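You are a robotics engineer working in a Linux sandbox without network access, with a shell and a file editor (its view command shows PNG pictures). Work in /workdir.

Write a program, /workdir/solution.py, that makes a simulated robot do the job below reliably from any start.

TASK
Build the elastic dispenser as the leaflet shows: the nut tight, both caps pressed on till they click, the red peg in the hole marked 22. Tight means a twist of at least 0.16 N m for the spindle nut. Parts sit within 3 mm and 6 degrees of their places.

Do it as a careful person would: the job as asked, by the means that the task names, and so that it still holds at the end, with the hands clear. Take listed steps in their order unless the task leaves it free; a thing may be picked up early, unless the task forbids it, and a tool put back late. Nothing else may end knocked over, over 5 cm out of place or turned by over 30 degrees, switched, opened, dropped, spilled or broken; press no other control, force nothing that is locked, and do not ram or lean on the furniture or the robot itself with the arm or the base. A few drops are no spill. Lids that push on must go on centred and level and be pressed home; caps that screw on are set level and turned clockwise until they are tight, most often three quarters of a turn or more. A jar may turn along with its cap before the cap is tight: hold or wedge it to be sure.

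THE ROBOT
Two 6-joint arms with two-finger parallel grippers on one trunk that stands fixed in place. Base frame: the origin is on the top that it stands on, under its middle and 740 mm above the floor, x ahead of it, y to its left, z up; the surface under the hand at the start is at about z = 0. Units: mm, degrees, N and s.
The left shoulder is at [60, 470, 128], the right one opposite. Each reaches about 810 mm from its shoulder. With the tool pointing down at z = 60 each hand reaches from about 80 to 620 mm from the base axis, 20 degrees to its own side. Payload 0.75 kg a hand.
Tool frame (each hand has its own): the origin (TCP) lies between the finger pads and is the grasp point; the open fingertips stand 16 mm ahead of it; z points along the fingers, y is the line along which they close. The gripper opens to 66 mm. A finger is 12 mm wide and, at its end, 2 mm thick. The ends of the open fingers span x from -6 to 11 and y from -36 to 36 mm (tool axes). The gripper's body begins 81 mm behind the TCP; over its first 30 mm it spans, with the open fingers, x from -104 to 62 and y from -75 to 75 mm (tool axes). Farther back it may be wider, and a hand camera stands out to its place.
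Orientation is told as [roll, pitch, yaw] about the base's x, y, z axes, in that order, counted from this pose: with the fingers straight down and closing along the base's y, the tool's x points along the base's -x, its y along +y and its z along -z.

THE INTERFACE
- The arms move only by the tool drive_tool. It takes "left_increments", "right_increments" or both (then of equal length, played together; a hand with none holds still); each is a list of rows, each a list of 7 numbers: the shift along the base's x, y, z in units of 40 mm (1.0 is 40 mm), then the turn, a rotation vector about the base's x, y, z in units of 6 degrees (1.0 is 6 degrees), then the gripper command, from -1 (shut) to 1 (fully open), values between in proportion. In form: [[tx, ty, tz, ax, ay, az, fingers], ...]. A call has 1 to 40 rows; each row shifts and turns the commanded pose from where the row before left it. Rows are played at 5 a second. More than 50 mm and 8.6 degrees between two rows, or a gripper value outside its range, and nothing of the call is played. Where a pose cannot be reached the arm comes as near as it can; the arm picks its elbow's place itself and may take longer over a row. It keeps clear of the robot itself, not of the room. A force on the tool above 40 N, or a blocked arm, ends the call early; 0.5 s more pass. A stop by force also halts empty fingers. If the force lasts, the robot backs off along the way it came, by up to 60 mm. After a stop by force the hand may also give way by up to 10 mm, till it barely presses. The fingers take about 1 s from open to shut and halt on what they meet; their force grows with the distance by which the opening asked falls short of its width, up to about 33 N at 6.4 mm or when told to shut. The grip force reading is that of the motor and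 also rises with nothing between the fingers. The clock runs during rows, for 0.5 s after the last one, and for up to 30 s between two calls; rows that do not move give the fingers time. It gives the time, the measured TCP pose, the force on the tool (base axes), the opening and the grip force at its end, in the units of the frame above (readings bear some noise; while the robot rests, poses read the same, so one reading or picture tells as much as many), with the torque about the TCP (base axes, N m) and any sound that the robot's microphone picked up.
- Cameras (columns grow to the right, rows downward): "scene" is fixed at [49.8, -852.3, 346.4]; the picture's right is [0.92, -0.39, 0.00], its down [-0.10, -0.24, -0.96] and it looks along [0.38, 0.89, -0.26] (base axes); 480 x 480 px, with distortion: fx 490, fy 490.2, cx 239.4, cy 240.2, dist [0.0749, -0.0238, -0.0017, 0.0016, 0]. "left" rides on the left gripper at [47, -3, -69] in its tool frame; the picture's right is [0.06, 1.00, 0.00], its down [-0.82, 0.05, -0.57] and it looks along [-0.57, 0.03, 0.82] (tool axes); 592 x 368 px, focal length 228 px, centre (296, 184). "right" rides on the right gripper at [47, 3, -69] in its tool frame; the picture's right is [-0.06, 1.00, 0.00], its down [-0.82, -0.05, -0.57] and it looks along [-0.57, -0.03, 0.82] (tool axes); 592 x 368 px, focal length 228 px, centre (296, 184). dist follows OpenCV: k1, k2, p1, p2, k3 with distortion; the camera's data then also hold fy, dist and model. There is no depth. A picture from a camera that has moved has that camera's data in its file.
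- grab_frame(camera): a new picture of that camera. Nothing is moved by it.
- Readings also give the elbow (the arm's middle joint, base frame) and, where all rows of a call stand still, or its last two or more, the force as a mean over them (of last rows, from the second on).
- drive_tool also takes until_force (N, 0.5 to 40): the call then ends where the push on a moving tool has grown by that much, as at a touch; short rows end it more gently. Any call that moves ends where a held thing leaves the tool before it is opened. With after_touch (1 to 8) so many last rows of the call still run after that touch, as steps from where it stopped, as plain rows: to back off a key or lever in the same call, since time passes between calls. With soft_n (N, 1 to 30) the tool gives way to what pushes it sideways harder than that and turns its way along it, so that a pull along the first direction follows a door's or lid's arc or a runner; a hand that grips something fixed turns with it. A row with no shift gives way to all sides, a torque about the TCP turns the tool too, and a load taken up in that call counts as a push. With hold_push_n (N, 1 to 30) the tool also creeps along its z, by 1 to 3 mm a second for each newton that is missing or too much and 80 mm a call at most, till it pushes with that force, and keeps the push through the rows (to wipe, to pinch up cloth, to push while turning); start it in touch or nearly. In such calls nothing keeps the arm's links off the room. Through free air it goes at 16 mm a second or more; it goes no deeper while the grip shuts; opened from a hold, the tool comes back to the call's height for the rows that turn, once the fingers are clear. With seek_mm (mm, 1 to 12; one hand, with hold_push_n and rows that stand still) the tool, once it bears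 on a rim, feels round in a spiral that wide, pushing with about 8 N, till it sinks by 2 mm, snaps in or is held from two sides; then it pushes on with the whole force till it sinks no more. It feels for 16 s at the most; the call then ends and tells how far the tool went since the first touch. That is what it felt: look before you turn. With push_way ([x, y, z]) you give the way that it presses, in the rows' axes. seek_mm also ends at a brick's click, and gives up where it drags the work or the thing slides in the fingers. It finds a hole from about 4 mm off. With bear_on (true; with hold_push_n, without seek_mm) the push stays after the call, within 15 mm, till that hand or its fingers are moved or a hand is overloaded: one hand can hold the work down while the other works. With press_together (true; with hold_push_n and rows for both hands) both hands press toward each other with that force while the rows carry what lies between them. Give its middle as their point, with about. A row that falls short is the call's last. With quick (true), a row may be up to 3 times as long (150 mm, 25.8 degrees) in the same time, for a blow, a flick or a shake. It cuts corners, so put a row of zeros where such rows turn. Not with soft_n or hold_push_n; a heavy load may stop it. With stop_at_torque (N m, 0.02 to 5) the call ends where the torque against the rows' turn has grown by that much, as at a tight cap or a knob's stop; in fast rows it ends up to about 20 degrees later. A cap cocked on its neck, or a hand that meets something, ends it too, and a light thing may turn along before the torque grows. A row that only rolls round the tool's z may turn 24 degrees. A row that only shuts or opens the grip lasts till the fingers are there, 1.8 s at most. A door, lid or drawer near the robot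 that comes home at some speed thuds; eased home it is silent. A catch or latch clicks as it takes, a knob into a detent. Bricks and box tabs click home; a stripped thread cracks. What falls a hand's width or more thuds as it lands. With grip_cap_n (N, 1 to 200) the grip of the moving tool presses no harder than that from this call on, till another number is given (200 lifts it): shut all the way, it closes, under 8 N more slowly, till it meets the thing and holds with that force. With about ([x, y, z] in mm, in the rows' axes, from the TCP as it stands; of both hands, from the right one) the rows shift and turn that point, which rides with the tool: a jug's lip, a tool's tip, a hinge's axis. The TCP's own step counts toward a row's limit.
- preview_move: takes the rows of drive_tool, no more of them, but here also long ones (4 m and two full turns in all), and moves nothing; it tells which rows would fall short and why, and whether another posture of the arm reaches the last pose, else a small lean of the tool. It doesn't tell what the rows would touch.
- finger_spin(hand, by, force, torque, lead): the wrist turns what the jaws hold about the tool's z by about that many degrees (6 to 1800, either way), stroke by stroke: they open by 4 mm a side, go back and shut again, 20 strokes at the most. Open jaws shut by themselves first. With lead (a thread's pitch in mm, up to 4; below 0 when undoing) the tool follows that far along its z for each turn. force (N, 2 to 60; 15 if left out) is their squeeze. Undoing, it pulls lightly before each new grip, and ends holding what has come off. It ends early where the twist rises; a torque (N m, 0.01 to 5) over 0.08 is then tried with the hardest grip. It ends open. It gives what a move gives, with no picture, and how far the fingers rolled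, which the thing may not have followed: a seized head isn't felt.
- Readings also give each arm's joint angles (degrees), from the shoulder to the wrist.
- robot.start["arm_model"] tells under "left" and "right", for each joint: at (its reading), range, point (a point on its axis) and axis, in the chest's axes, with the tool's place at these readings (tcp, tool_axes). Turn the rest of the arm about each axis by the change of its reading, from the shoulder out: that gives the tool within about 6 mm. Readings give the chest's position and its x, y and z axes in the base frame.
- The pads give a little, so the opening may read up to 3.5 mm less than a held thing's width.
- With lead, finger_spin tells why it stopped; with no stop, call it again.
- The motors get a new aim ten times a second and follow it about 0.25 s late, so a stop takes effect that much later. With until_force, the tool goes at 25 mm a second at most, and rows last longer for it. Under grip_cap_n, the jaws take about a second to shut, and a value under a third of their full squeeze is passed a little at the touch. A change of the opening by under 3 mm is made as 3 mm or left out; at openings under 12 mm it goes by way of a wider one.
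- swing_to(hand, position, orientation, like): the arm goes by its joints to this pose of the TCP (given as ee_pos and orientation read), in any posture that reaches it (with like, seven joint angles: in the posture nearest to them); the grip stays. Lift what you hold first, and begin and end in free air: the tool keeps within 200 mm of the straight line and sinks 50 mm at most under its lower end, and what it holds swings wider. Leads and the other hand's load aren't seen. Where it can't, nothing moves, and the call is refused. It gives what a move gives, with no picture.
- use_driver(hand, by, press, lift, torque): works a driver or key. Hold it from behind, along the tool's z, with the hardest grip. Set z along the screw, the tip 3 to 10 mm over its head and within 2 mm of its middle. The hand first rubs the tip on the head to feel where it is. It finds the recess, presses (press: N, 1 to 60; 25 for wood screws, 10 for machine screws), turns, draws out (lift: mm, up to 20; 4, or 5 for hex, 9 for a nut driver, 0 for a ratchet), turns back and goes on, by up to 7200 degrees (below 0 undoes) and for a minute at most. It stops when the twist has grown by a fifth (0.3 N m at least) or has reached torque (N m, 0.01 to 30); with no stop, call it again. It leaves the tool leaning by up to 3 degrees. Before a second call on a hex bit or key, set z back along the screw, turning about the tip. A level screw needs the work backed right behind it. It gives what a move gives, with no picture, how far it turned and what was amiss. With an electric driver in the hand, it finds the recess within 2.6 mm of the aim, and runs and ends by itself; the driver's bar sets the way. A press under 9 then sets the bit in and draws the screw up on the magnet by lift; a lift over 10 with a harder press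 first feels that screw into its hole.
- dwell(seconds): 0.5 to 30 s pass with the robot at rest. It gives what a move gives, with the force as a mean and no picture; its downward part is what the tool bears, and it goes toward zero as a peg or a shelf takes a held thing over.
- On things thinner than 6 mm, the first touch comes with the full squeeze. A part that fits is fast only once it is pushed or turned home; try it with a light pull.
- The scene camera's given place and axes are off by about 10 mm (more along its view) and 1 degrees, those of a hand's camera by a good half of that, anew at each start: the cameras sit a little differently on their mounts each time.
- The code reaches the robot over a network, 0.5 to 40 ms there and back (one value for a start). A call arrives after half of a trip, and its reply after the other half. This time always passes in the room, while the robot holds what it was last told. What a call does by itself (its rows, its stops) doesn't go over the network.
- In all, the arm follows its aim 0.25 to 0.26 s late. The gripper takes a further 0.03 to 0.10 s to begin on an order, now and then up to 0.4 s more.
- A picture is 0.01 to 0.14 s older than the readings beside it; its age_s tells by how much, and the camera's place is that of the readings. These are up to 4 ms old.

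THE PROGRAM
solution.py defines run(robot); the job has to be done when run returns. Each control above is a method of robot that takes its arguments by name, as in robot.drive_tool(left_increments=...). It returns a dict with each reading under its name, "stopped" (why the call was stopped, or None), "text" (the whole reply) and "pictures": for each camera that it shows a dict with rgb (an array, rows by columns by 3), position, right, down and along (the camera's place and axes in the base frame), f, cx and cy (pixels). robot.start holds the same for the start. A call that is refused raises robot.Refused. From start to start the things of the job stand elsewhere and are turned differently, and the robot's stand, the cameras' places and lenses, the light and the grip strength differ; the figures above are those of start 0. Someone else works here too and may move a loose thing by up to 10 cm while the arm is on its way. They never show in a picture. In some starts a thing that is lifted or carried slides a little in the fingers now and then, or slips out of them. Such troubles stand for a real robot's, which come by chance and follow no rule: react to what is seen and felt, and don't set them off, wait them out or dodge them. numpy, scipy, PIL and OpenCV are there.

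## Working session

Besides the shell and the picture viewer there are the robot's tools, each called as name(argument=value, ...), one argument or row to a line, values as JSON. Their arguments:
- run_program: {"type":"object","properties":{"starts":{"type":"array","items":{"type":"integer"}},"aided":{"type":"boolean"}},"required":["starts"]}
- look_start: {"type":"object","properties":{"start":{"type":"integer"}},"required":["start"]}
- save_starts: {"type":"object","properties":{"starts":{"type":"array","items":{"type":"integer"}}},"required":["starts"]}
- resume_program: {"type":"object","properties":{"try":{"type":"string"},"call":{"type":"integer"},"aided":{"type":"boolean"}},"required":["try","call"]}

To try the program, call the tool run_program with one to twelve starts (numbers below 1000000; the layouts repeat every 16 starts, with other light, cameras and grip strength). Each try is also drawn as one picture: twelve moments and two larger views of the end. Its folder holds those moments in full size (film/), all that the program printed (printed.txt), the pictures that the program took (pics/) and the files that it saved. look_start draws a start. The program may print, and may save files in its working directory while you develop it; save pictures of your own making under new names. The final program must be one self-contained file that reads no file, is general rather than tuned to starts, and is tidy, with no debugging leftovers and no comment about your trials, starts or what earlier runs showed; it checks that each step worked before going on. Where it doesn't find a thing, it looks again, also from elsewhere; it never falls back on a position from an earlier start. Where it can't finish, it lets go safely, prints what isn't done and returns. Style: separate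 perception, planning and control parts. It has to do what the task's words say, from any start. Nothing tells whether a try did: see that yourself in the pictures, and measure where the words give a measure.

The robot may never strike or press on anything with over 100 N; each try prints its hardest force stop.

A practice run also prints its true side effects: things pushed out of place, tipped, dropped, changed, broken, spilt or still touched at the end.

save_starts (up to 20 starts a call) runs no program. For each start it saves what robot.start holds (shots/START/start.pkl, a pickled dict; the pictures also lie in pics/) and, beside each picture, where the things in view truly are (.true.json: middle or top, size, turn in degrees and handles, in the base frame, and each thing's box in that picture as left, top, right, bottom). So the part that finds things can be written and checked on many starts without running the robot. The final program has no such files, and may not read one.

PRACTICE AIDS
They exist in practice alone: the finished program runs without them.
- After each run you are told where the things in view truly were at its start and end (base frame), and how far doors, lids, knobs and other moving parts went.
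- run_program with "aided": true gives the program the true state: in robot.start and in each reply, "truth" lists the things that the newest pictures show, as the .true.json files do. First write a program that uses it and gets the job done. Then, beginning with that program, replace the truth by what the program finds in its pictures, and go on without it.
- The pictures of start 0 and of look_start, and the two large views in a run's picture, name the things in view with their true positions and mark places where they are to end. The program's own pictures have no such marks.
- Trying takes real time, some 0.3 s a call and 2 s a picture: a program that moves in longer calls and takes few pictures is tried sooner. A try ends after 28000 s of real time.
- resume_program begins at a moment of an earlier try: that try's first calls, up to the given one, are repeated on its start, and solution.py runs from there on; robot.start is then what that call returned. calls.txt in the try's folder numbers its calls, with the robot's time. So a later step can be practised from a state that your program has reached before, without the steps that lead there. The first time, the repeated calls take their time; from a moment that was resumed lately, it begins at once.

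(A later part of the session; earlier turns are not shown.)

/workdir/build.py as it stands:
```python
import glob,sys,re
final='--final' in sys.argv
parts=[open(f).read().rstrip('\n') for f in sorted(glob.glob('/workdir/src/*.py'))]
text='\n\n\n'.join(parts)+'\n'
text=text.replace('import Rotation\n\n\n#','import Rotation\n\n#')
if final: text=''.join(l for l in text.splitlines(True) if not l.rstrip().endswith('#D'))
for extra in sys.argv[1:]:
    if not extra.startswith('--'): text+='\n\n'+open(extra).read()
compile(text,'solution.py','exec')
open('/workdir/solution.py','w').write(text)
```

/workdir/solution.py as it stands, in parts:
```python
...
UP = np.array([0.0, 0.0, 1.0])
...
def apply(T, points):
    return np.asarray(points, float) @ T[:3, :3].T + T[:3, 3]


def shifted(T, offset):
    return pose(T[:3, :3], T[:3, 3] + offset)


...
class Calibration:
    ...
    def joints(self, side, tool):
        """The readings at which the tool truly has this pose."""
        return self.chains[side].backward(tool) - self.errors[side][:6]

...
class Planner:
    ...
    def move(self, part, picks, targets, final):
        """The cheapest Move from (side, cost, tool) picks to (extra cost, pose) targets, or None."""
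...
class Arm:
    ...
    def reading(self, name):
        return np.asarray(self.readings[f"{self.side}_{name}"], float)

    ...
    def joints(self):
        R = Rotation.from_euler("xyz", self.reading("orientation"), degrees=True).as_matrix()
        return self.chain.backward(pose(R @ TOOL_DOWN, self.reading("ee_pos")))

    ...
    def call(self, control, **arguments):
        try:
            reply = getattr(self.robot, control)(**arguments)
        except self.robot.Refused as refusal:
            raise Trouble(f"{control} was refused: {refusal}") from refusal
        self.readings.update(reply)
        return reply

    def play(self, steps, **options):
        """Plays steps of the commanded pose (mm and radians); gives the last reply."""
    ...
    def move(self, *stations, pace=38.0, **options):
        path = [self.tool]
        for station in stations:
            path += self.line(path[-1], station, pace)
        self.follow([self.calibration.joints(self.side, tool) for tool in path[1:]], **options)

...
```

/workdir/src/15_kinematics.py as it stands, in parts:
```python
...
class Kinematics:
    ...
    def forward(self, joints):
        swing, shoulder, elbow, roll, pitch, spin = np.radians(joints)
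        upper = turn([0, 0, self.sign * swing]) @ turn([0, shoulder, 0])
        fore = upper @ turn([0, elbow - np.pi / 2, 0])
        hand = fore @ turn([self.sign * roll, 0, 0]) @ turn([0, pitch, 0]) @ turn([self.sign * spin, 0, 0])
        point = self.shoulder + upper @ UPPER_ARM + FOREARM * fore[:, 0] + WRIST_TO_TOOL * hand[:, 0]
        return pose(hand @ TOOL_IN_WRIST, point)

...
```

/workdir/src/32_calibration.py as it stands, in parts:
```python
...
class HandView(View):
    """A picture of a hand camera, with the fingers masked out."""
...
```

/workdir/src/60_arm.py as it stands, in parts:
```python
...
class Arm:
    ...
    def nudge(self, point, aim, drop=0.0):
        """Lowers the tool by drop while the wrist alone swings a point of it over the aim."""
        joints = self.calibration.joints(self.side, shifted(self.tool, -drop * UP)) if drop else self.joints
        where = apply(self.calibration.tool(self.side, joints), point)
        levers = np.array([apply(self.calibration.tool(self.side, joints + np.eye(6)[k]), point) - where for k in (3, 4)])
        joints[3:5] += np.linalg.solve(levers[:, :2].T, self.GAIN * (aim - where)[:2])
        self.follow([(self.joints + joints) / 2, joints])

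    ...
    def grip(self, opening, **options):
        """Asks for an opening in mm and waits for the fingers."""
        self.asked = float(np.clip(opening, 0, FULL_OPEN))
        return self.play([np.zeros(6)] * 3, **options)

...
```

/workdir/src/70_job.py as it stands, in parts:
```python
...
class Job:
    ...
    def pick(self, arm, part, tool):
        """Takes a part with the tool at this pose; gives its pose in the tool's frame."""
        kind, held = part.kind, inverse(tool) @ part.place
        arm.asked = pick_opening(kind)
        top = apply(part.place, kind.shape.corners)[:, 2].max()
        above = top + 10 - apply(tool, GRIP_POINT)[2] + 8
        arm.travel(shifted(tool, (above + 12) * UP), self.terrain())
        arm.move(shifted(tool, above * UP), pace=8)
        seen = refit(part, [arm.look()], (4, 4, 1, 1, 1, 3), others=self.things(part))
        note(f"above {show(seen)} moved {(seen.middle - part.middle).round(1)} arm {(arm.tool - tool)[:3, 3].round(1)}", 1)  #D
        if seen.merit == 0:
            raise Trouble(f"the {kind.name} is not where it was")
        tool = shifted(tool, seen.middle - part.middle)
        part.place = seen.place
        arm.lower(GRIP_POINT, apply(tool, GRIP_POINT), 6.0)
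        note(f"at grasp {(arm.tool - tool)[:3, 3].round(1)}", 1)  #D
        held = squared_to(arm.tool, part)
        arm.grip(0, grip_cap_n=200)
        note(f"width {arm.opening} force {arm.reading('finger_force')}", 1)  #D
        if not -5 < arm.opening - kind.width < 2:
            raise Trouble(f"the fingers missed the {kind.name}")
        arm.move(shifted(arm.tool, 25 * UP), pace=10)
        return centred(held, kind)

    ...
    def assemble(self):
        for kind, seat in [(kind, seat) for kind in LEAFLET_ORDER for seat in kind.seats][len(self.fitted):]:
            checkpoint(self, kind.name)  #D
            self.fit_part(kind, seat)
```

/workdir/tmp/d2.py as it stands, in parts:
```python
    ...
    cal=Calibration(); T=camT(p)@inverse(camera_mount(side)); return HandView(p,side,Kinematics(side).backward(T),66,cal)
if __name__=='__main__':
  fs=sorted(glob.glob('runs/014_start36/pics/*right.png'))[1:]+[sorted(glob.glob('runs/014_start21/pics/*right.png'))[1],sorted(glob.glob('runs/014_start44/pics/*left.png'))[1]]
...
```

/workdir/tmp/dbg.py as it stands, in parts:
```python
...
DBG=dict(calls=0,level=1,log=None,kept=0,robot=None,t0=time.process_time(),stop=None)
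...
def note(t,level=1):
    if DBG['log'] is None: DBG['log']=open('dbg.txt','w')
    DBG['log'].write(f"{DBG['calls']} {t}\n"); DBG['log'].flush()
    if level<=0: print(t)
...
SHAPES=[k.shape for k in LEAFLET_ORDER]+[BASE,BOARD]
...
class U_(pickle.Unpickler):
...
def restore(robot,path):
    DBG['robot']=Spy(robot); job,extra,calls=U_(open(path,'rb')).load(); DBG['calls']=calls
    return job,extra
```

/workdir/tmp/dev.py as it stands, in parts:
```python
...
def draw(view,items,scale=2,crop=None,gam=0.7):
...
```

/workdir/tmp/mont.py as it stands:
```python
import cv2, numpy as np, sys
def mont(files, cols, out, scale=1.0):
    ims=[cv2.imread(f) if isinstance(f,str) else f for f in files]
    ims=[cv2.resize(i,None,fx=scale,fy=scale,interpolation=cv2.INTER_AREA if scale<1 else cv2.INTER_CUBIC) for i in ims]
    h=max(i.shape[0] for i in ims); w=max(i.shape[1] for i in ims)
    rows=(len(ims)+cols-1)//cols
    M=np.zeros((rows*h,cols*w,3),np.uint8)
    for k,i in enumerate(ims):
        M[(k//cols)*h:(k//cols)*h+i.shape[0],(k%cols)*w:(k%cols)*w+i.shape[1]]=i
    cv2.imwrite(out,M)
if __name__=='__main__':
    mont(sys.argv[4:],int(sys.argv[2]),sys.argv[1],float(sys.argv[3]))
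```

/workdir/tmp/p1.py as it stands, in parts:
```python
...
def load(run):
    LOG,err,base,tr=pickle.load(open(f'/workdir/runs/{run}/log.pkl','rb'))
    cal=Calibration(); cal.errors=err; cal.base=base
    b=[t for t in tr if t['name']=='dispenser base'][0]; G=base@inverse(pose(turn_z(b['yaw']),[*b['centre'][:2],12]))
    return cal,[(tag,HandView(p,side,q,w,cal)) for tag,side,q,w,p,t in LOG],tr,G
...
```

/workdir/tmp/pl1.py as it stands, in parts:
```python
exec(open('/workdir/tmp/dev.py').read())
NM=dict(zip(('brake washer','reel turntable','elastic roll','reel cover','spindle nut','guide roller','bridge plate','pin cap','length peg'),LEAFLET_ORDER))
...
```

run_program(
  starts=[0],
  aided=true,
)

```text
start 0: the program ran to its end; ended at 188 s after 64 calls; force stops 0; side effects: reel drag is still touched; picture: runs/015_start0/film.png
truly, at the start (base frame, mm): dispenser base middle [354.0, 21.0, 49.0], turned -90.0 degrees; brake washer middle [494.0, 156.0, 23.0], turned -90.0 degrees; reel turntable middle [203.0, 261.0, 33.0], turned 77.0 degrees; elastic roll middle [498.0, 324.0, 29.0], turned -114.0 degrees; reel cover middle [456.0, -335.0, 22.0], turned 14.0 degrees; guide roller middle [486.0, -175.0, 24.0], turned -4.0 degrees; guide roller middle [426.0, 208.0, 24.0], turned -87.0 degrees; guide roller middle [478.0, -132.0, 24.0], turned -94.0 degrees; bridge plate middle [255.0, -233.0, 27.0], turned -90.0 degrees; length peg middle [529.0, 70.0, 30.0], turned -141.0 degrees; spindle nut middle [378.0, -206.0, 20.0], turned -179.0 degrees; pin cap middle [312.0, -338.0, 21.0], turned 111.0 degrees; pin cap middle [320.0, -242.0, 21.0], turned -32.0 degrees; dispenser kit board middle [479.0, 21.0, 14.0], turned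 -90.0 degrees; red scrunchie middle [360.0, 464.0, 14.0], its own corners [[337.0, 480.0, 14.0], [340.0, 444.0, 13.0], [384.0, 446.0, 13.0], [383.0, 480.0, 14.0]], 71% lying open; dispenser leaflet middle [662.0, 20.0, 145.0], turned -90.0 degrees
truly, at the end (base frame, mm): dispenser base middle [354.0, 21.0, 49.0], turned -90.0 degrees; brake washer middle [494.0, 156.0, 23.0], turned -90.0 degrees; reel turntable middle [203.0, 261.0, 33.0], turned 77.0 degrees; elastic roll middle [498.0, 324.0, 29.0], turned -114.0 degrees; reel cover middle [456.0, -335.0, 22.0], turned 14.0 degrees; guide roller middle [486.0, -175.0, 24.0], turned -4.0 degrees; guide roller middle [426.0, 208.0, 24.0], turned -87.0 degrees; guide roller middle [478.0, -132.0, 24.0], turned -94.0 degrees; bridge plate middle [255.0, -233.0, 27.0], turned -90.0 degrees; length peg middle [529.0, 70.0, 30.0], turned -141.0 degrees; spindle nut middle [378.0, -206.0, 20.0], turned -179.0 degrees; pin cap middle [312.0, -338.0, 21.0], turned 111.0 degrees; pin cap middle [320.0, -242.0, 21.0], turned -32.0 degrees; dispenser kit board middle [479.0, 21.0, 14.0], turned -90.0 degrees; dispenser leaflet middle [662.0, 20.0, 145.0], turned -90.0 degrees; teal scrunchie middle [235.0, -408.0, 14.0], its own corners [[222.0, -383.0, 15.0], [211.0, -425.0, 13.0], [255.0, -428.0, 13.0], [248.0, -382.0, 14.0]], 71% lying open
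Traceback (most recent call last):
  File "solution.py", line 1574, in run
    job.get_ready(); job.assemble()
                     ~~~~~~~~~~~~^^
  File "solution.py", line 1526, in assemble
    self.fit_part(kind, seat)
    ~~~~~~~~~~~~~^^^^^^^^^^^^
  File "solution.py", line 1515, in fit_part
    held = self.pick(arm, part, move.pick)
  File "solution.py", line 1450, in pick
    raise Trouble(f"the fingers missed the {kind.name}")
<run_path>.Trouble: the fingers missed the brake washer
```

```bash
cd /workdir; cat runs/015_start0/dbg.txt; tail -8 runs/015_start0/calls.txt; ls runs/015_start0/film
```

```text
51 stock turntable[197 261  33]t0m1.01 cover[ 465 -328   19]t0m1.03 plate[ 261 -232   26]t1m0.99 roll[491 328  31]t1m0.83 nut[ 381 -201   19]t3m1.14 washer[491 160  23]t3m1.08 roller[ 490 -167   23]t2m0.98 roller[422 212  24]t1m0.92 roller[ 483 -121   18]t90m0.62 cap[ 319 -335   20]t1m0.92 cap[ 325 -238   20]t0m0.90 peg[526  77  34]t2m0.83
51 == brake washer  clock 138.3 cpu 62
56 inspect washer[491 160  24]t1m1.07
56 plan left final True tilt 1 cost 1.9
59 above washer[491 160  24]t1m0.99 moved [ 0.3 -0.3 -0.6] arm [ 1.8  0.  22.4]
60   lower [-0.2  0.4 15.9] F[-0. -1.  1.]
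61   lower [-0.5  0.7 10.8] F[-1. -0.  2.]
62   lower [0.4 0.2 4. ] F[-1. -0.  1.]
63   lower [ 0.5  0.3 -0. ] F[-0. -0.  2.]
63 at grasp [ 0.6  0.3 -0. ]
64 width 33.0 force 30.8
64 Traceback (most recent call last):
  File "solution.py", line 1574, in run
    job.get_ready(); job.assemble()
                     ~~~~~~~~~~~~^^
  File "solution.py", line 1526, in assemble
    self.fit_part(kind, seat)
    ~~~~~~~~~~~~~^^^^^^^^^^^^
  File "solution.py", line 1515, in fit_part
    held = self.pick(arm, part, move.pick)
  File "solution.py", line 1450, in pick
    raise Trouble(f"the fingers missed the {kind.name}")
<run_path>.Trouble: the fingers missed the brake washer

57 181.8 s drive_tool
58 182.5 s drive_tool
59 182.5 s grab_frame
60 183.6 s drive_tool
61 184.6 s drive_tool
62 185.6 s drive_tool
63 186.5 s drive_tool
64 188.0 s drive_tool
00_0s.png
01_19s.png
02_30s.png
03_53s.png
04_66s.png
05_73s.png
06_85s.png
07_96s.png
08_122s.png
09_138s.png
10_169s.png
11_188s.png
```

```bash
cd /workdir; export OMP_NUM_THREADS=1 OPENBLAS_NUM_THREADS=1
sed -i 's/if not -5 < arm.opening - kind.width < 2:/if not -7 < arm.opening - kind.width < 2:/' src/70_job.py
cat > tmp/r1.py <<'E'
def run(robot):
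    job,x=restore(robot,CP); DBG['stop']=STOP
    try: job.assemble()
    except SystemExit: pass
    except Exception: note(traceback.format_exc(),0)
E
cat > tmp/res.sh <<'E'
#!/bin/bash
# usage: res.sh run call stop [script]
printf "CP='/workdir/runs/$1/cp%04d.pkl'\nSTOP='$3' or None\n" $2 > /workdir/tmp/cfg.py
cd /workdir; python build.py tmp/dbg.py tmp/cfg.py ${4:-tmp/r1.py}
E
chmod +x tmp/res.sh; tmp/res.sh 015_start0 51 "nut on"
```

```text
(no output)
```

resume_program(
  try="015_start0",
  call=51,
  aided=true,
)

```text
start 0: the program ran to its end; ended at 477 s after 218 calls; force stops 0; side effects: reel nut is still touched; picture: runs/016_start0/film.png
truly, at the start (base frame, mm): dispenser base middle [354.0, 21.0, 49.0], turned -90.0 degrees; brake washer middle [494.0, 156.0, 23.0], turned -90.0 degrees; reel turntable middle [203.0, 261.0, 33.0], turned 77.0 degrees; elastic roll middle [498.0, 324.0, 29.0], turned -114.0 degrees; reel cover middle [456.0, -335.0, 22.0], turned 14.0 degrees; guide roller middle [486.0, -175.0, 24.0], turned -4.0 degrees; guide roller middle [426.0, 208.0, 24.0], turned -87.0 degrees; guide roller middle [478.0, -132.0, 24.0], turned -94.0 degrees; bridge plate middle [255.0, -233.0, 27.0], turned -90.0 degrees; length peg middle [529.0, 70.0, 30.0], turned -141.0 degrees; spindle nut middle [378.0, -206.0, 20.0], turned -179.0 degrees; pin cap middle [312.0, -338.0, 21.0], turned 111.0 degrees; pin cap middle [320.0, -242.0, 21.0], turned -32.0 degrees; dispenser kit board middle [479.0, 21.0, 14.0], turned -90.0 degrees; red scrunchie middle [360.0, 464.0, 14.0], its own corners [[337.0, 480.0, 14.0], [340.0, 444.0, 13.0], [384.0, 446.0, 13.0], [383.0, 480.0, 14.0]], 71% lying open; dispenser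 leaflet middle [662.0, 20.0, 145.0], turned -90.0 degrees
truly, at the end (base frame, mm): dispenser base middle [354.0, 21.0, 49.0], turned -90.0 degrees; reel turntable middle [372.0, 111.0, 52.0], turned 88.0 degrees; elastic roll middle [371.0, 112.0, 53.0], turned -143.0 degrees; reel cover middle [371.0, 111.0, 59.0], turned 17.0 degrees; guide roller middle [486.0, -175.0, 24.0], turned -4.0 degrees; guide roller middle [426.0, 208.0, 24.0], turned -87.0 degrees; guide roller middle [478.0, -132.0, 24.0], turned -94.0 degrees; bridge plate middle [255.0, -233.0, 27.0], turned -90.0 degrees; length peg middle [529.0, 70.0, 30.0], turned -141.0 degrees; spindle nut middle [372.0, 111.0, 90.0], turned 153.0 degrees; pin cap middle [312.0, -338.0, 21.0], turned 111.0 degrees; pin cap middle [320.0, -242.0, 21.0], turned -32.0 degrees; dispenser kit board middle [479.0, 21.0, 14.0], turned -90.0 degrees; teal scrunchie middle [235.0, -408.0, 14.0], its own corners [[222.0, -383.0, 15.0], [211.0, -425.0, 13.0], [255.0, -428.0, 13.0], [248.0, -382.0, 14.0]], 71% lying open; brown hair claw middle [235.0, -492.0, 19.0], turned -82.0 degrees; small dish middle [235.0, -450.0, 5.0], turned -90.0 degrees
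```

```bash
cd /workdir; cat runs/016_start0/dbg.txt | awk '/lower/{n++; if(n%2==0) next} {print}' | cut -c1-150
```

```text
51 == brake washer  clock 138.3 cpu 0
56 inspect washer[491 160  25]t1m1.05
56 plan left final True tilt 1 cost 1.9
59 above washer[491 159  23]t1m1.04 moved [ 0.2 -0.5 -1.5] arm [ 1.3 -0.4 23.1]
60   lower [ 0.   0.7 16.9] F[-0. -2.  1.]
62   lower [0.5 0.3 5.1] F[ 0. -0.  1.]
63 at grasp [0.5 0.4 0.2]
64 width 33.0 force 30.4
68 sight held s0.62 n64 d[-1.3][-0.5  0.1  0.9] base s0.98 n196 d[ 0.7 -0.7  0.9]
68 hover [-1.2  0.1 76.5] lean 1.6
68 == hover brake washer  clock 167.1 cpu 5
69   lower [ 0.2  0.3 18.5] F[ 1. -0.  0.]
71   lower [-0.2 -0.5 12.1] F[ 0. -1.  1.]
73   lower [-0.2  0.1  4.8] F[-0. -1.  1.]
75   lower [-0.  -0.1 -0.6] F[ 1. -0.  1.]
75 entered True [-0.  -0.1 52.4] F[ 1. -0.  1.]
77   lower [ 0.8 -1.  40.7] F[ 0. -2.  2.]
79   lower [ 0.4 -0.9 27.7] F[ 1. -2.  3.]
81   lower [ 0.7 -0.7 15.3] F[ 2. -3.  4.]
83   lower [ 0.6 -0.8  3. ] F[ 3. -3.  5.]
84 down True [ 0.4 -0.9  0.5] F[ 3. -4.  6.]
86 == turntable  clock 184.8 cpu 6
91 inspect turntable[198 261  34]t0m1.05
91 plan left final True tilt 0 cost 1.0
94 above turntable[198 262  33]t0m1.05 moved [ 0.4  0.4 -1.4] arm [ 0.8 -0.3 32.3]
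95   lower [-0.2 -0.1 27.6] F[-0. -0.  2.]
97   lower [ 0.1  0.5 15.7] F[-0. -0.  0.]
99   lower [0.6 0.2 3.8] F[ 0. -1.  1.]
100 at grasp [ 1.  0. -0.]
101 width 21.0 force 33.1
105 sight held s0.87 n124 d[-0.1][ 0.2  0.5 -0.1] base s0.97 n147 d[ 0.5 -0.8  0.1]
105 hover [ 0.7  1.7 66.2] lean 0.7
105 == hover turntable  clock 215.1 cpu 10
106   lower [-0.   0.  15.4] F[-0. -1.  1.]
108   lower [0.  0.3 9. ] F[ 1. -1.  1.]
110   lower [ 0.8 -0.   0.7] F[-0.  1. -1.]
111 entered True [ 0.8 -0.2 46.6] F[0. 0. 0.]
112   lower [ 0.1  0.1 40.5] F[ 1. -0.  1.]
114   lower [ 0.2 -0.  27. ] F[ 0. -0. -1.]
116   lower [-0.3  0.1 12.5] F[ 0. -1.  1.]
118   lower [0. 0. 1.] F[-1.  1.  6.]
120   lower [ 0.4 -0.3  1. ] F[-2.  1. 11.]
121 down False [ 0.6 -0.5  1. ] F[-0.  1. 13.]
123 == elastic roll  clock 233.9 cpu 10
128 inspect roll[492 327  31]t0m1.01
128 plan left final True tilt 8 cost 1.6
131 above roll[492 328  32]t0m0.91 moved [-0.6  0.8  0.1] arm [ 0.6  0.4 30.5]
132   lower [-0.  -0.2 24.9] F[-0.  0.  1.]
134   lower [ 0.2  0.1 12.3] F[-0. -1.  1.]
136   lower [-0.2  0.4  0.7] F[0. 0. 1.]
137 at grasp [-0.3  0.6 -1.2]
138 width 33.0 force 32.6
142 sight held s0.70 n133 d[-0.4][-1.3  0.2 -1. ] base s0.99 n177 d[ 0.4 -0.5  0.5]
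142 hover [-0.   0.4 53.6] lean 0.7
142 == hover elastic roll  clock 263.6 cpu 15
143   lower [ 1.  -0.4  6.3] F[-0.  0.  0.]
145   lower [ 0.4  0.1 -0.5] F[ 0. -0.  1.]
145 entered True [ 0.4  0.1 43.5] F[ 0. -0.  1.]
147   lower [-0.9 -0.7 29.9] F[ 0.  0. -0.]
149   lower [ 0.4 -0.6 15.4] F[-0.  0. -1.]
151   lower [ 0.6 -0.3  2.2] F[ 1. -0.  1.]
153   lower [ 1.  -0.7  1.3] F[-2.  2. 10.]
155   lower [ 1.1 -0.8  1.3] F[-1.  1.  9.]
155 down False [ 1.1 -0.8  1.3] F[-1.  1.  9.]
157 == reel cover  clock 279.4 cpu 16
163 inspect cover[ 465 -328   22]t1m1.04
163 plan right final False tilt 1 cost 5.3
166 above cover[ 465 -328   21]t1m0.96 moved [ 0.2 -0.2 -1.1] arm [ 0.4  1.2 25. ]
168   lower [ 0.  -0.6 14.9] F[ 1. -1.  1.]
170   lower [ 0.9 -0.1  2.4] F[0. 0. 1.]
171 at grasp [ 0.1 -0.5 -0.5]
172 width 46.7 force 31.9
175   lower [-1.   0.  20.4] F[ 0. -0.  0.]
177   lower [-0.2  0.6  9.3] F[ 0. -0.  0.]
179   lower [-0.4  0.2 -0.4] F[-0.  0.  3.]
186 inspect cover[212  12  23]t1m1.05
186 plan left final True tilt 1 cost 1.0
190 above cover[212  13  21]t0m1.00 moved [ 0.5  1.  -1.9] arm [-0.1  0.  23.8]
192   lower [-0.1  0.8 13.2] F[-1.  1.  0.]
194   lower [ 0.1 -0.9  2.3] F[ 0. -0.  2.]
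195 at grasp [-0.6  0.4 -1. ]
196 width 46.4 force 32.5
200 sight held s0.72 n183 d[-0.6][-2.3  0.3 -1.1] base s1.00 n92 d[0.5 0.  0.5]
200 hover [-0.  -2.2 49.8] lean 0.6
200 == hover reel cover  clock 367.2 cpu 37
201   lower [ 0.1 -0.  14.9] F[ 0.  1. -0.]
203   lower [0.1 0.1 8.1] F[-1.  0.  1.]
205   lower [0.3 0.2 1. ] F[ 0. -0.  1.]
206 entered True [ 0.8 -0.2 30.7] F[1. 0. 0.]
207   lower [ 0.4  0.2 23.6] F[-0. -0.  1.]
209   lower [ 0.5  0.1 10.1] F[ 0. -1.  0.]
211   lower [-1.1 -0.1  0.4] F[-0. -0.  5.]
211 down True [-1.1 -0.1  0.4] F[-0. -0.  5.]
213 == spindle nut  clock 380.7 cpu 38
219 inspect nut[ 382 -201   20]t3m1.08
219 plan right final False tilt 3 cost 4.2
222 above nut[ 382 -201   20]t3m1.05 moved [ 0.1 -0.2 -0.3] arm [-0.1 -0.4 24.6]
224   lower [ 0.2  0.1 13.3] F[-1.  1.  2.]
226   lower [-0.3 -0.   1.2] F[0. 0. 0.]
227 at grasp [-0.3  0.1 -1.2]
228 width 40.6 force 32.8
231   lower [-0.7  0.6 21. ] F[0. 1. 1.]
233   lower [0.4 0.2 9.4] F[-0.  0.  1.]
235   lower [0.3 0.1 0.9] F[-0. -1.  4.]
243 inspect nut[236   2  21]t2m1.02
243 plan left final True tilt 2 cost 0.6
247 above nut[236   3  20]t2m0.85 moved [ 0.3  0.5 -1.5] arm [ 2.1 -2.  25.9]
248   lower [-0.  -1.3 22.3] F[1. 0. 1.]
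250   lower [-0.9 -0.2  9.9] F[ 0. -0.  1.]
252   lower [-0.2  0.7 -1.9] F[-1.  2.  1.]
252 at grasp [-0.1  0.5 -1.9]
253 width 39.5 force 32.3
257 sight held s0.80 n91 d[-0.9][ 0.1  0.2 -0.7] base s1.00 n179 d[ 0.5 -0.9  0.7]
257 hover [-0.5  0.9 28.8] lean 1.4
257 == hover spindle nut  clock 466.0 cpu 60
259   lower [ 0.4 -0.4 15.6] F[0. 0. 1.]
261   lower [ 0.4 -0.1  9.4] F[ 0. -1. -0.]
263   lower [-0.6  0.   3. ] F[-1.  1.  6.]
265   lower [-0.5 -0.1  2.8] F[-4.  2. 13.]
267   lower [ 0.5 -0.6  1. ] F[-6.  6. 22.]
269   lower [ 0.6 -0.7  0.9] F[-5.  5. 22.]
269 entered False [ 0.6 -0.7  6.4] F[-5.  5. 22.]
269 == nut on  clock 477.4 cpu 60
```

```bash
cd /workdir; export OMP_NUM_THREADS=1 OPENBLAS_NUM_THREADS=1
cat > tmp/kv.py <<'E'
exec(open('/workdir/tmp/dev.py').read()); exec(open('/workdir/tmp/dbg.py').read())
def job_of(run):
    f=sorted(glob.glob(f'/workdir/runs/{run}/cp*.pkl'))[-1]; return U_(open(f,'rb')).load()[0]
def kept(f,cal):
    p,side,q,w,items=pickle.load(open(f,'rb')); return HandView(p,side,q,w,cal),[(SHAPES[k],T) for k,T in items]
if __name__=='__main__':
    run=sys.argv[1]; job=job_of(run); ims=[]
    fs=sorted(glob.glob(f'/workdir/runs/{run}/k*{sys.argv[2]}*.pkl'))
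    if len(sys.argv)>3: fs=[f for f in fs if int(os.path.basename(f)[1:5]) in map(int,sys.argv[3:])]
    for f in fs:
        v,items=kept(f,job.calibration); im=draw(v,items,1.5,(96,0,400,300)); cv2.putText(im,os.path.basename(f),(5,440),0,.6,(0,255,255)); ims.append(im)
    mont(ims,3,'/workdir/tmp/m.png')
E
python tmp/kv.py 016_start0 sight
```

```text
(no output)
```

View /workdir/tmp/m.png

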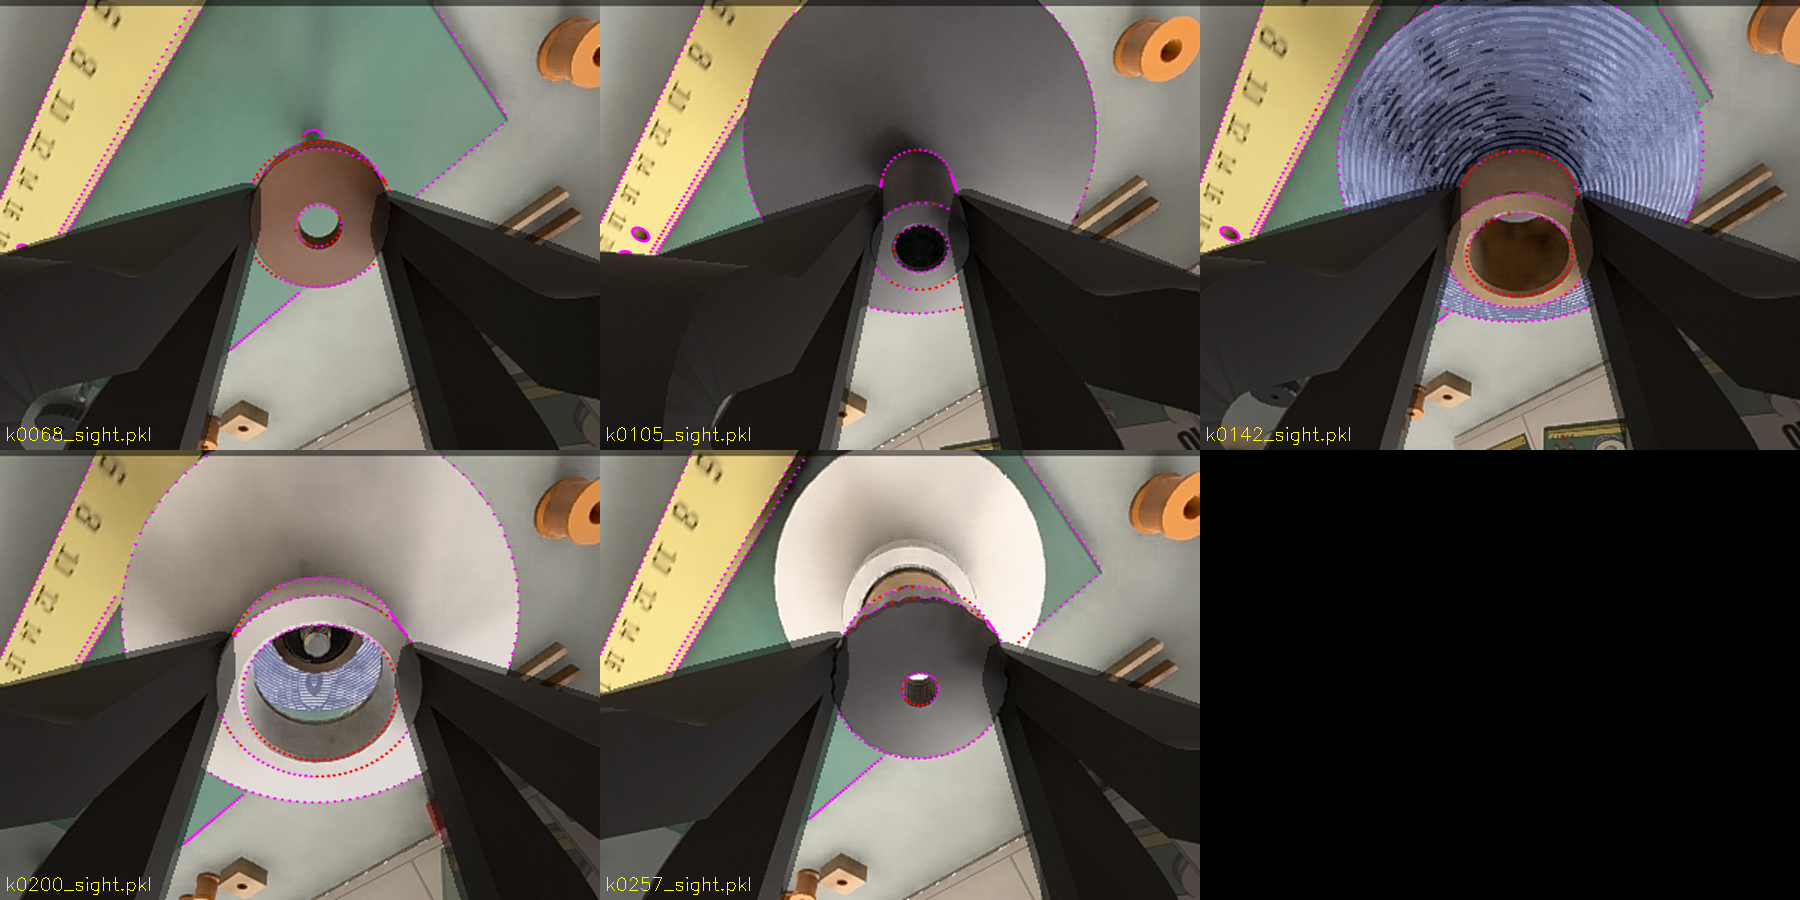

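```bash
cd /workdir; for d in runs/014_start* runs/015* runs/016*; do echo $d $(stat -c %y $d/solution.py | cut -c12-19) $(ls -t $d/pics | tail -1 | xargs -I{} stat -c %y $d/pics/{} | cut -c12-19) $(stat -c %y $d/film.png | cut -c12-19) $(tail -1 $d/calls.txt); done; ps aux --sort=-%cpu | head -5 | cut -c1-150
cat > tmp/n1.py <<'E'
def brief(a,r,tag,foot=None,aim=None):
    note(f"{tag} {(apply(a.tool,foot)-aim).round(1)} q6 {a.joints[5]:.0f} F{a.reading('contact_force')} T{np.round(a.reading('wrist_torque'),2).tolist()} w{a.opening} | "+' / '.join(l for l in r['text'].splitlines() if not l.startswith(('left_','right_','chest','clock')))[:500],1)
def run(robot):
    job,x=restore(robot,CP); a=job.arms[x['side']]; foot=x['held'][:3,3]; aim=x['aim']
    nut=lambda r:[ (t['centre'],t['yaw'],t['tilt']) for t in r.get('truth',[]) if t['name'] in('spindle nut','dispenser base')]
    a.move(shifted(a.tool,UP*0.1))
    r=a.play([np.r_[0,0,10,0,0,0]]*4); brief(a,r,'relaxed',foot,aim)
    for k in range(4):
        r=a.call('finger_spin',hand=a.side,by=360,force=15,torque=0.25,lead=1.25); brief(a,r,'spin',foot,aim)
        g=DBG['robot'].grab_frame(camera=a.side); note(str(nut(g)))
E
tmp/res.sh 016_start0 269 "" tmp/n1.py; tail -2 runs/016_start0/calls.txt
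```

```text
runs/014_start17 15:20:56 00:00:00 00:00:00 105 235.0 s drive_tool
runs/014_start19 15:20:57 00:00:00 00:00:00 103 232.4 s drive_tool
runs/014_start21 15:21:27 00:00:00 00:00:00 3 7.2 s grab_frame
runs/014_start23 15:21:29 00:00:00 00:00:00 103 228.4 s drive_tool
runs/014_start34 15:21:32 00:00:00 00:00:00 103 230.8 s drive_tool
runs/014_start36 15:21:33 00:00:00 00:00:00 7 8.0 s grab_frame
runs/014_start38 15:20:57 00:00:00 00:00:00 103 233.3 s drive_tool
runs/014_start44 15:20:57 00:00:00 00:00:00 93 190.6 s drive_tool
runs/015_start0 15:51:09 00:00:00 00:00:00 64 188.0 s drive_tool
runs/016_start0 15:54:46 00:00:00 00:00:00 269 477.4 s drive_tool
USER       PID %CPU %MEM    VSZ   RSS TTY      STAT START   TIME COMMAND
agent     3284 33.3  0.1   7112  4176 ?        R    16:02   0:00 ps aux --sort=-%cpu
agent     3152  4.1  0.0   5656  2976 ?        S    16:02   0:00 bash /dev/fd/3
root      2894  0.3  0.0      0     0 ?        I    15:35   0:05 [kdamond.0]
268 476.5 s drive_tool
269 477.4 s drive_tool
```

resume_program(
  try="016_start0",
  call=269,
  aided=true,
)

```text
start 0: the program ran to its end; ended at 634 s after 10 calls; force stops 0; side effects: none; picture: runs/017_start0/film.png
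truly, at the start (base frame, mm): dispenser base middle [354.0, 21.0, 49.0], turned -90.0 degrees; brake washer middle [494.0, 156.0, 23.0], turned -90.0 degrees; reel turntable middle [203.0, 261.0, 33.0], turned 77.0 degrees; elastic roll middle [498.0, 324.0, 29.0], turned -114.0 degrees; reel cover middle [456.0, -335.0, 22.0], turned 14.0 degrees; guide roller middle [486.0, -175.0, 24.0], turned -4.0 degrees; guide roller middle [426.0, 208.0, 24.0], turned -87.0 degrees; guide roller middle [478.0, -132.0, 24.0], turned -94.0 degrees; bridge plate middle [255.0, -233.0, 27.0], turned -90.0 degrees; length peg middle [529.0, 70.0, 30.0], turned -141.0 degrees; spindle nut middle [378.0, -206.0, 20.0], turned -179.0 degrees; pin cap middle [312.0, -338.0, 21.0], turned 111.0 degrees; pin cap middle [320.0, -242.0, 21.0], turned -32.0 degrees; dispenser kit board middle [479.0, 21.0, 14.0], turned -90.0 degrees; red scrunchie middle [360.0, 464.0, 14.0], its own corners [[337.0, 480.0, 14.0], [340.0, 444.0, 13.0], [384.0, 446.0, 13.0], [383.0, 480.0, 14.0]], 71% lying open; dispenser leaflet middle [662.0, 20.0, 145.0], turned -90.0 degrees
truly, at the end (base frame, mm): dispenser base middle [352.0, 26.0, 49.0], turned -89.0 degrees; reel turntable middle [369.0, 117.0, 52.0], turned 154.0 degrees; elastic roll middle [369.0, 117.0, 53.0], turned -132.0 degrees; reel cover middle [370.0, 117.0, 59.0], turned 30.0 degrees; guide roller middle [486.0, -175.0, 24.0], turned -4.0 degrees; guide roller middle [478.0, -132.0, 24.0], turned -94.0 degrees; bridge plate middle [255.0, -233.0, 27.0], turned -90.0 degrees; length peg middle [529.0, 70.0, 30.0], turned -141.0 degrees; spindle nut middle [369.0, 116.0, 89.0], turned 113.0 degrees; pin cap middle [312.0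, -338.0, 21.0], turned 111.0 degrees; pin cap middle [320.0, -242.0, 21.0], turned -32.0 degrees; dispenser kit board middle [479.0, 21.0, 14.0], turned -90.0 degrees; teal scrunchie middle [235.0, -408.0, 14.0], its own corners [[222.0, -383.0, 15.0], [211.0, -425.0, 13.0], [255.0, -428.0, 13.0], [248.0, -382.0, 14.0]], 71% lying open; brown hair claw middle [235.0, -492.0, 19.0], turned -82.0 degrees; small dish middle [235.0, -450.0, 5.0], turned -90.0 degrees; dispenser leaflet middle [662.0, 20.0, 145.0], turned -90.0 degrees
```

```bash
cd /workdir; cat runs/017_start0/dbg.txt
```

```text
271 relaxed [-6.7  4.2  7.6] q6 -2 F[ -3.2   1.2 -14.2] T[0.03, -0.32, 0.07] w37.8 | left joints allow a turn about the tool's z of: [170.0, -170.0]
272 spin [-5.8  6.6 -5.7] q6 -2 F[-1.7  2.4  0. ] T[0.0, 0.0, 0.03] w65.9 | fingers rolled: 360.0 / strokes: 4
273 [([352.0, 26.0, 49.0], -89.0, 0), ([369.0, 116.0, 89.0], 152.0, 0)]
274 spin [-2.7  6.8 -8.7] q6 119 F[-2.5  0.5 -0.4] T[0.0, -0.01, 0.02] w65.8 | fingers rolled: 360.0 / strokes: 4
275 [([352.0, 26.0, 49.0], -89.0, 0), ([369.0, 116.0, 89.0], 113.0, 0)]
276 spin [ 0.2  7.5 -8.8] q6 -59 F[ 1.4 -1.3  0.3] T[0.02, 0.05, 0.03] w65.8 | fingers rolled: 360.0 / strokes: 3
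277 [([352.0, 26.0, 49.0], -89.0, 0), ([369.0, 116.0, 89.0], 113.0, 0)]
278 spin [-0.9 10.1 -8.7] q6 -58 F[-0.8  1.4 -1. ] T[-0.06, -0.01, 0.0] w65.8 | fingers rolled: 360.0 / strokes: 4
279 [([352.0, 26.0, 49.0], -89.0, 0), ([369.0, 116.0, 89.0], 113.0, 0)]
```

```bash
cd /workdir; ls runs/017_start0/pics | tail -9; ls runs/017_start0/film; tail -11 runs/017_start0/calls.txt; python tmp/mont.py tmp/m.png 2 1.3 $(ls runs/017_start0/pics/*_left.png | tail -4)
```

```text
311_left.json
311_left.png
314_left.json
314_left.png
316_left.json
316_left.png
319_left.json
319_left.png
00_136s.png
01_154s.png
02_176s.png
03_214s.png
04_240s.png
05_267s.png
06_308s.png
07_343s.png
08_384s.png
09_456s.png
10_582s.png
11_634s.png
269 477.4 s drive_tool
270 478.2 s drive_tool
271 479.5 s drive_tool
272 522.4 s finger_spin
273 522.5 s grab_frame
274 581.6 s finger_spin
275 581.7 s grab_frame
276 602.8 s finger_spin
277 602.9 s grab_frame
278 634.3 s finger_spin
279 634.4 s grab_frame
```

View /workdir/tmp/m.png

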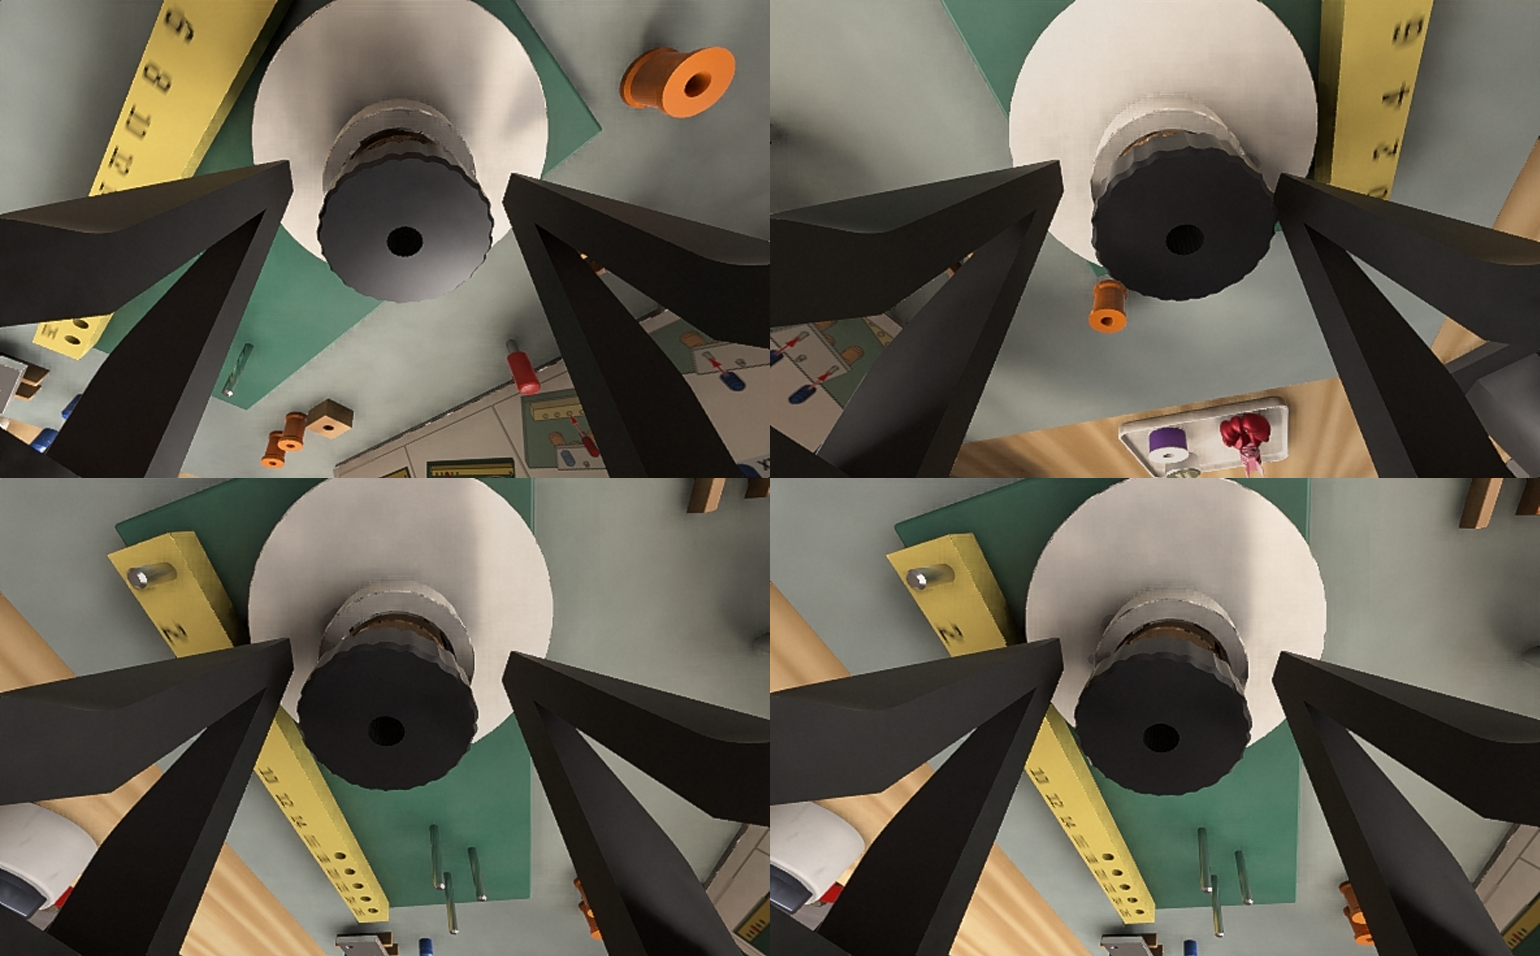

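View /workdir/runs/017_start0/film.png

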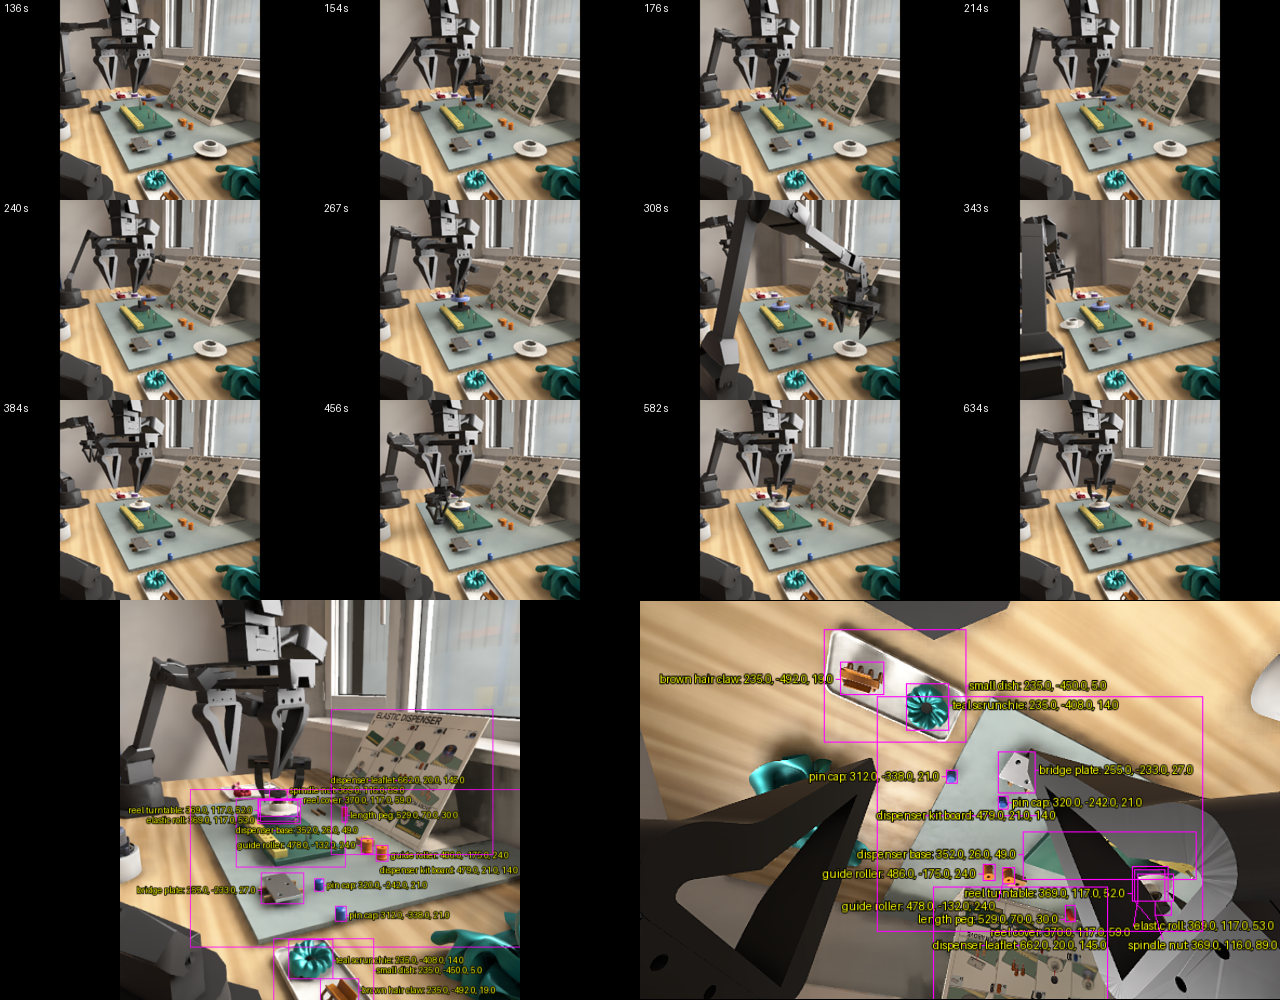

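```bash
cd /workdir; cat > tmp/n1.py <<'E'
def brief(a,r,tag,foot=None,aim=None):
    note(f"{tag} {(apply(a.tool,foot)-aim).round(1)} q6 {a.joints[5]:.0f} F{a.reading('contact_force')} T{np.round(a.reading('wrist_torque'),2).tolist()} w{a.opening} | "+' / '.join(l for l in r['text'].splitlines() if not l.startswith(('left','right','chest','clock')))[:300],1)
def roll(a,deg,drop=0,**o):
    n=int(np.ceil(abs(deg)/20)); z=a.chain.forward(a.joints)[:3,2]
    return a.play([np.r_[0,0,-drop/n,z*np.radians(deg/n)]]*n,**o)
def run(robot):
    job,x=restore(robot,CP); a=job.arms[x['side']]; foot=x['held'][:3,3]*(0,0,1); aim=x['aim']
    def truth():
        g=DBG['robot'].grab_frame(camera=a.side); note(str([ (t['centre'],t['yaw'],t['tilt']) for t in g['truth'] if t['name'] in('spindle nut','dispenser base','reel turntable')]))
    for k in range(5):
        F=a.reading('contact_force')-(0,0,3)
        r=a.play([np.r_[F*.25,0,0,0]]*2); brief(a,r,'relax',foot,aim)
    r=a.grip(52); brief(a,r,'open',foot,aim); truth()
    for stroke in range(6):
        r=roll(a,-150-a.joints[5]); brief(a,r,'back',foot,aim)
        z=apply(a.tool,foot)[2]-aim[2]
        for k in range(2): a.nudge(foot,aim,0)
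        brief(a,r,'trim',foot,aim)
        r=a.grip(0,grip_cap_n=200); brief(a,r,'shut',foot,aim)
        for k in range(3):
            r=roll(a,100,0.4,stop_at_torque=0.25); brief(a,r,'turn',foot,aim)
            if r['stopped']: break
        stop=r['stopped']
        r=a.grip(52); brief(a,r,'open',foot,aim); truth()
        if stop: break
E
tmp/res.sh 016_start0 269 "" tmp/n1.py
```

```text
(no output)
```

resume_program(
  try="016_start0",
  call=269,
  aided=true,
)

```text
start 0: the program ran to its end; ended at 534 s after 61 calls; force stops 0; side effects: none; picture: runs/018_start0/film.png
truly, at the start (base frame, mm): dispenser base middle [354.0, 21.0, 49.0], turned -90.0 degrees; brake washer middle [494.0, 156.0, 23.0], turned -90.0 degrees; reel turntable middle [203.0, 261.0, 33.0], turned 77.0 degrees; elastic roll middle [498.0, 324.0, 29.0], turned -114.0 degrees; reel cover middle [456.0, -335.0, 22.0], turned 14.0 degrees; guide roller middle [486.0, -175.0, 24.0], turned -4.0 degrees; guide roller middle [426.0, 208.0, 24.0], turned -87.0 degrees; guide roller middle [478.0, -132.0, 24.0], turned -94.0 degrees; bridge plate middle [255.0, -233.0, 27.0], turned -90.0 degrees; length peg middle [529.0, 70.0, 30.0], turned -141.0 degrees; spindle nut middle [378.0, -206.0, 20.0], turned -179.0 degrees; pin cap middle [312.0, -338.0, 21.0], turned 111.0 degrees; pin cap middle [320.0, -242.0, 21.0], turned -32.0 degrees; dispenser kit board middle [479.0, 21.0, 14.0], turned -90.0 degrees; red scrunchie middle [360.0, 464.0, 14.0], its own corners [[337.0, 480.0, 14.0], [340.0, 444.0, 13.0], [384.0, 446.0, 13.0], [383.0, 480.0, 14.0]], 71% lying open; dispenser leaflet middle [662.0, 20.0, 145.0], turned -90.0 degrees
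truly, at the end (base frame, mm): dispenser base middle [354.0, 21.0, 49.0], turned -90.0 degrees; reel turntable middle [372.0, 111.0, 52.0], turned -5.0 degrees; elastic roll middle [371.0, 111.0, 53.0], turned 123.0 degrees; reel cover middle [371.0, 111.0, 59.0], turned -78.0 degrees; guide roller middle [486.0, -175.0, 24.0], turned -4.0 degrees; guide roller middle [426.0, 208.0, 24.0], turned -87.0 degrees; guide roller middle [478.0, -132.0, 24.0], turned -94.0 degrees; bridge plate middle [255.0, -233.0, 27.0], turned -90.0 degrees; length peg middle [529.0, 70.0, 30.0], turned -141.0 degrees; spindle nut middle [372.0, 111.0, 89.0], turned -156.0 degrees; pin cap middle [312.0, -338.0, 21.0], turned 111.0 degrees; pin cap middle [320.0, -242.0, 21.0], turned -32.0 degrees; dispenser kit board middle [479.0, 21.0, 14.0], turned -90.0 degrees; teal scrunchie middle [235.0, -408.0, 14.0], its own corners [[222.0, -383.0, 15.0], [211.0, -425.0, 13.0], [255.0, -428.0, 13.0], [248.0, -382.0, 14.0]], 71% lying open; brown hair claw middle [235.0, -492.0, 19.0], turned -82.0 degrees; small dish middle [235.0, -450.0, 5.0], turned -90.0 degrees
```

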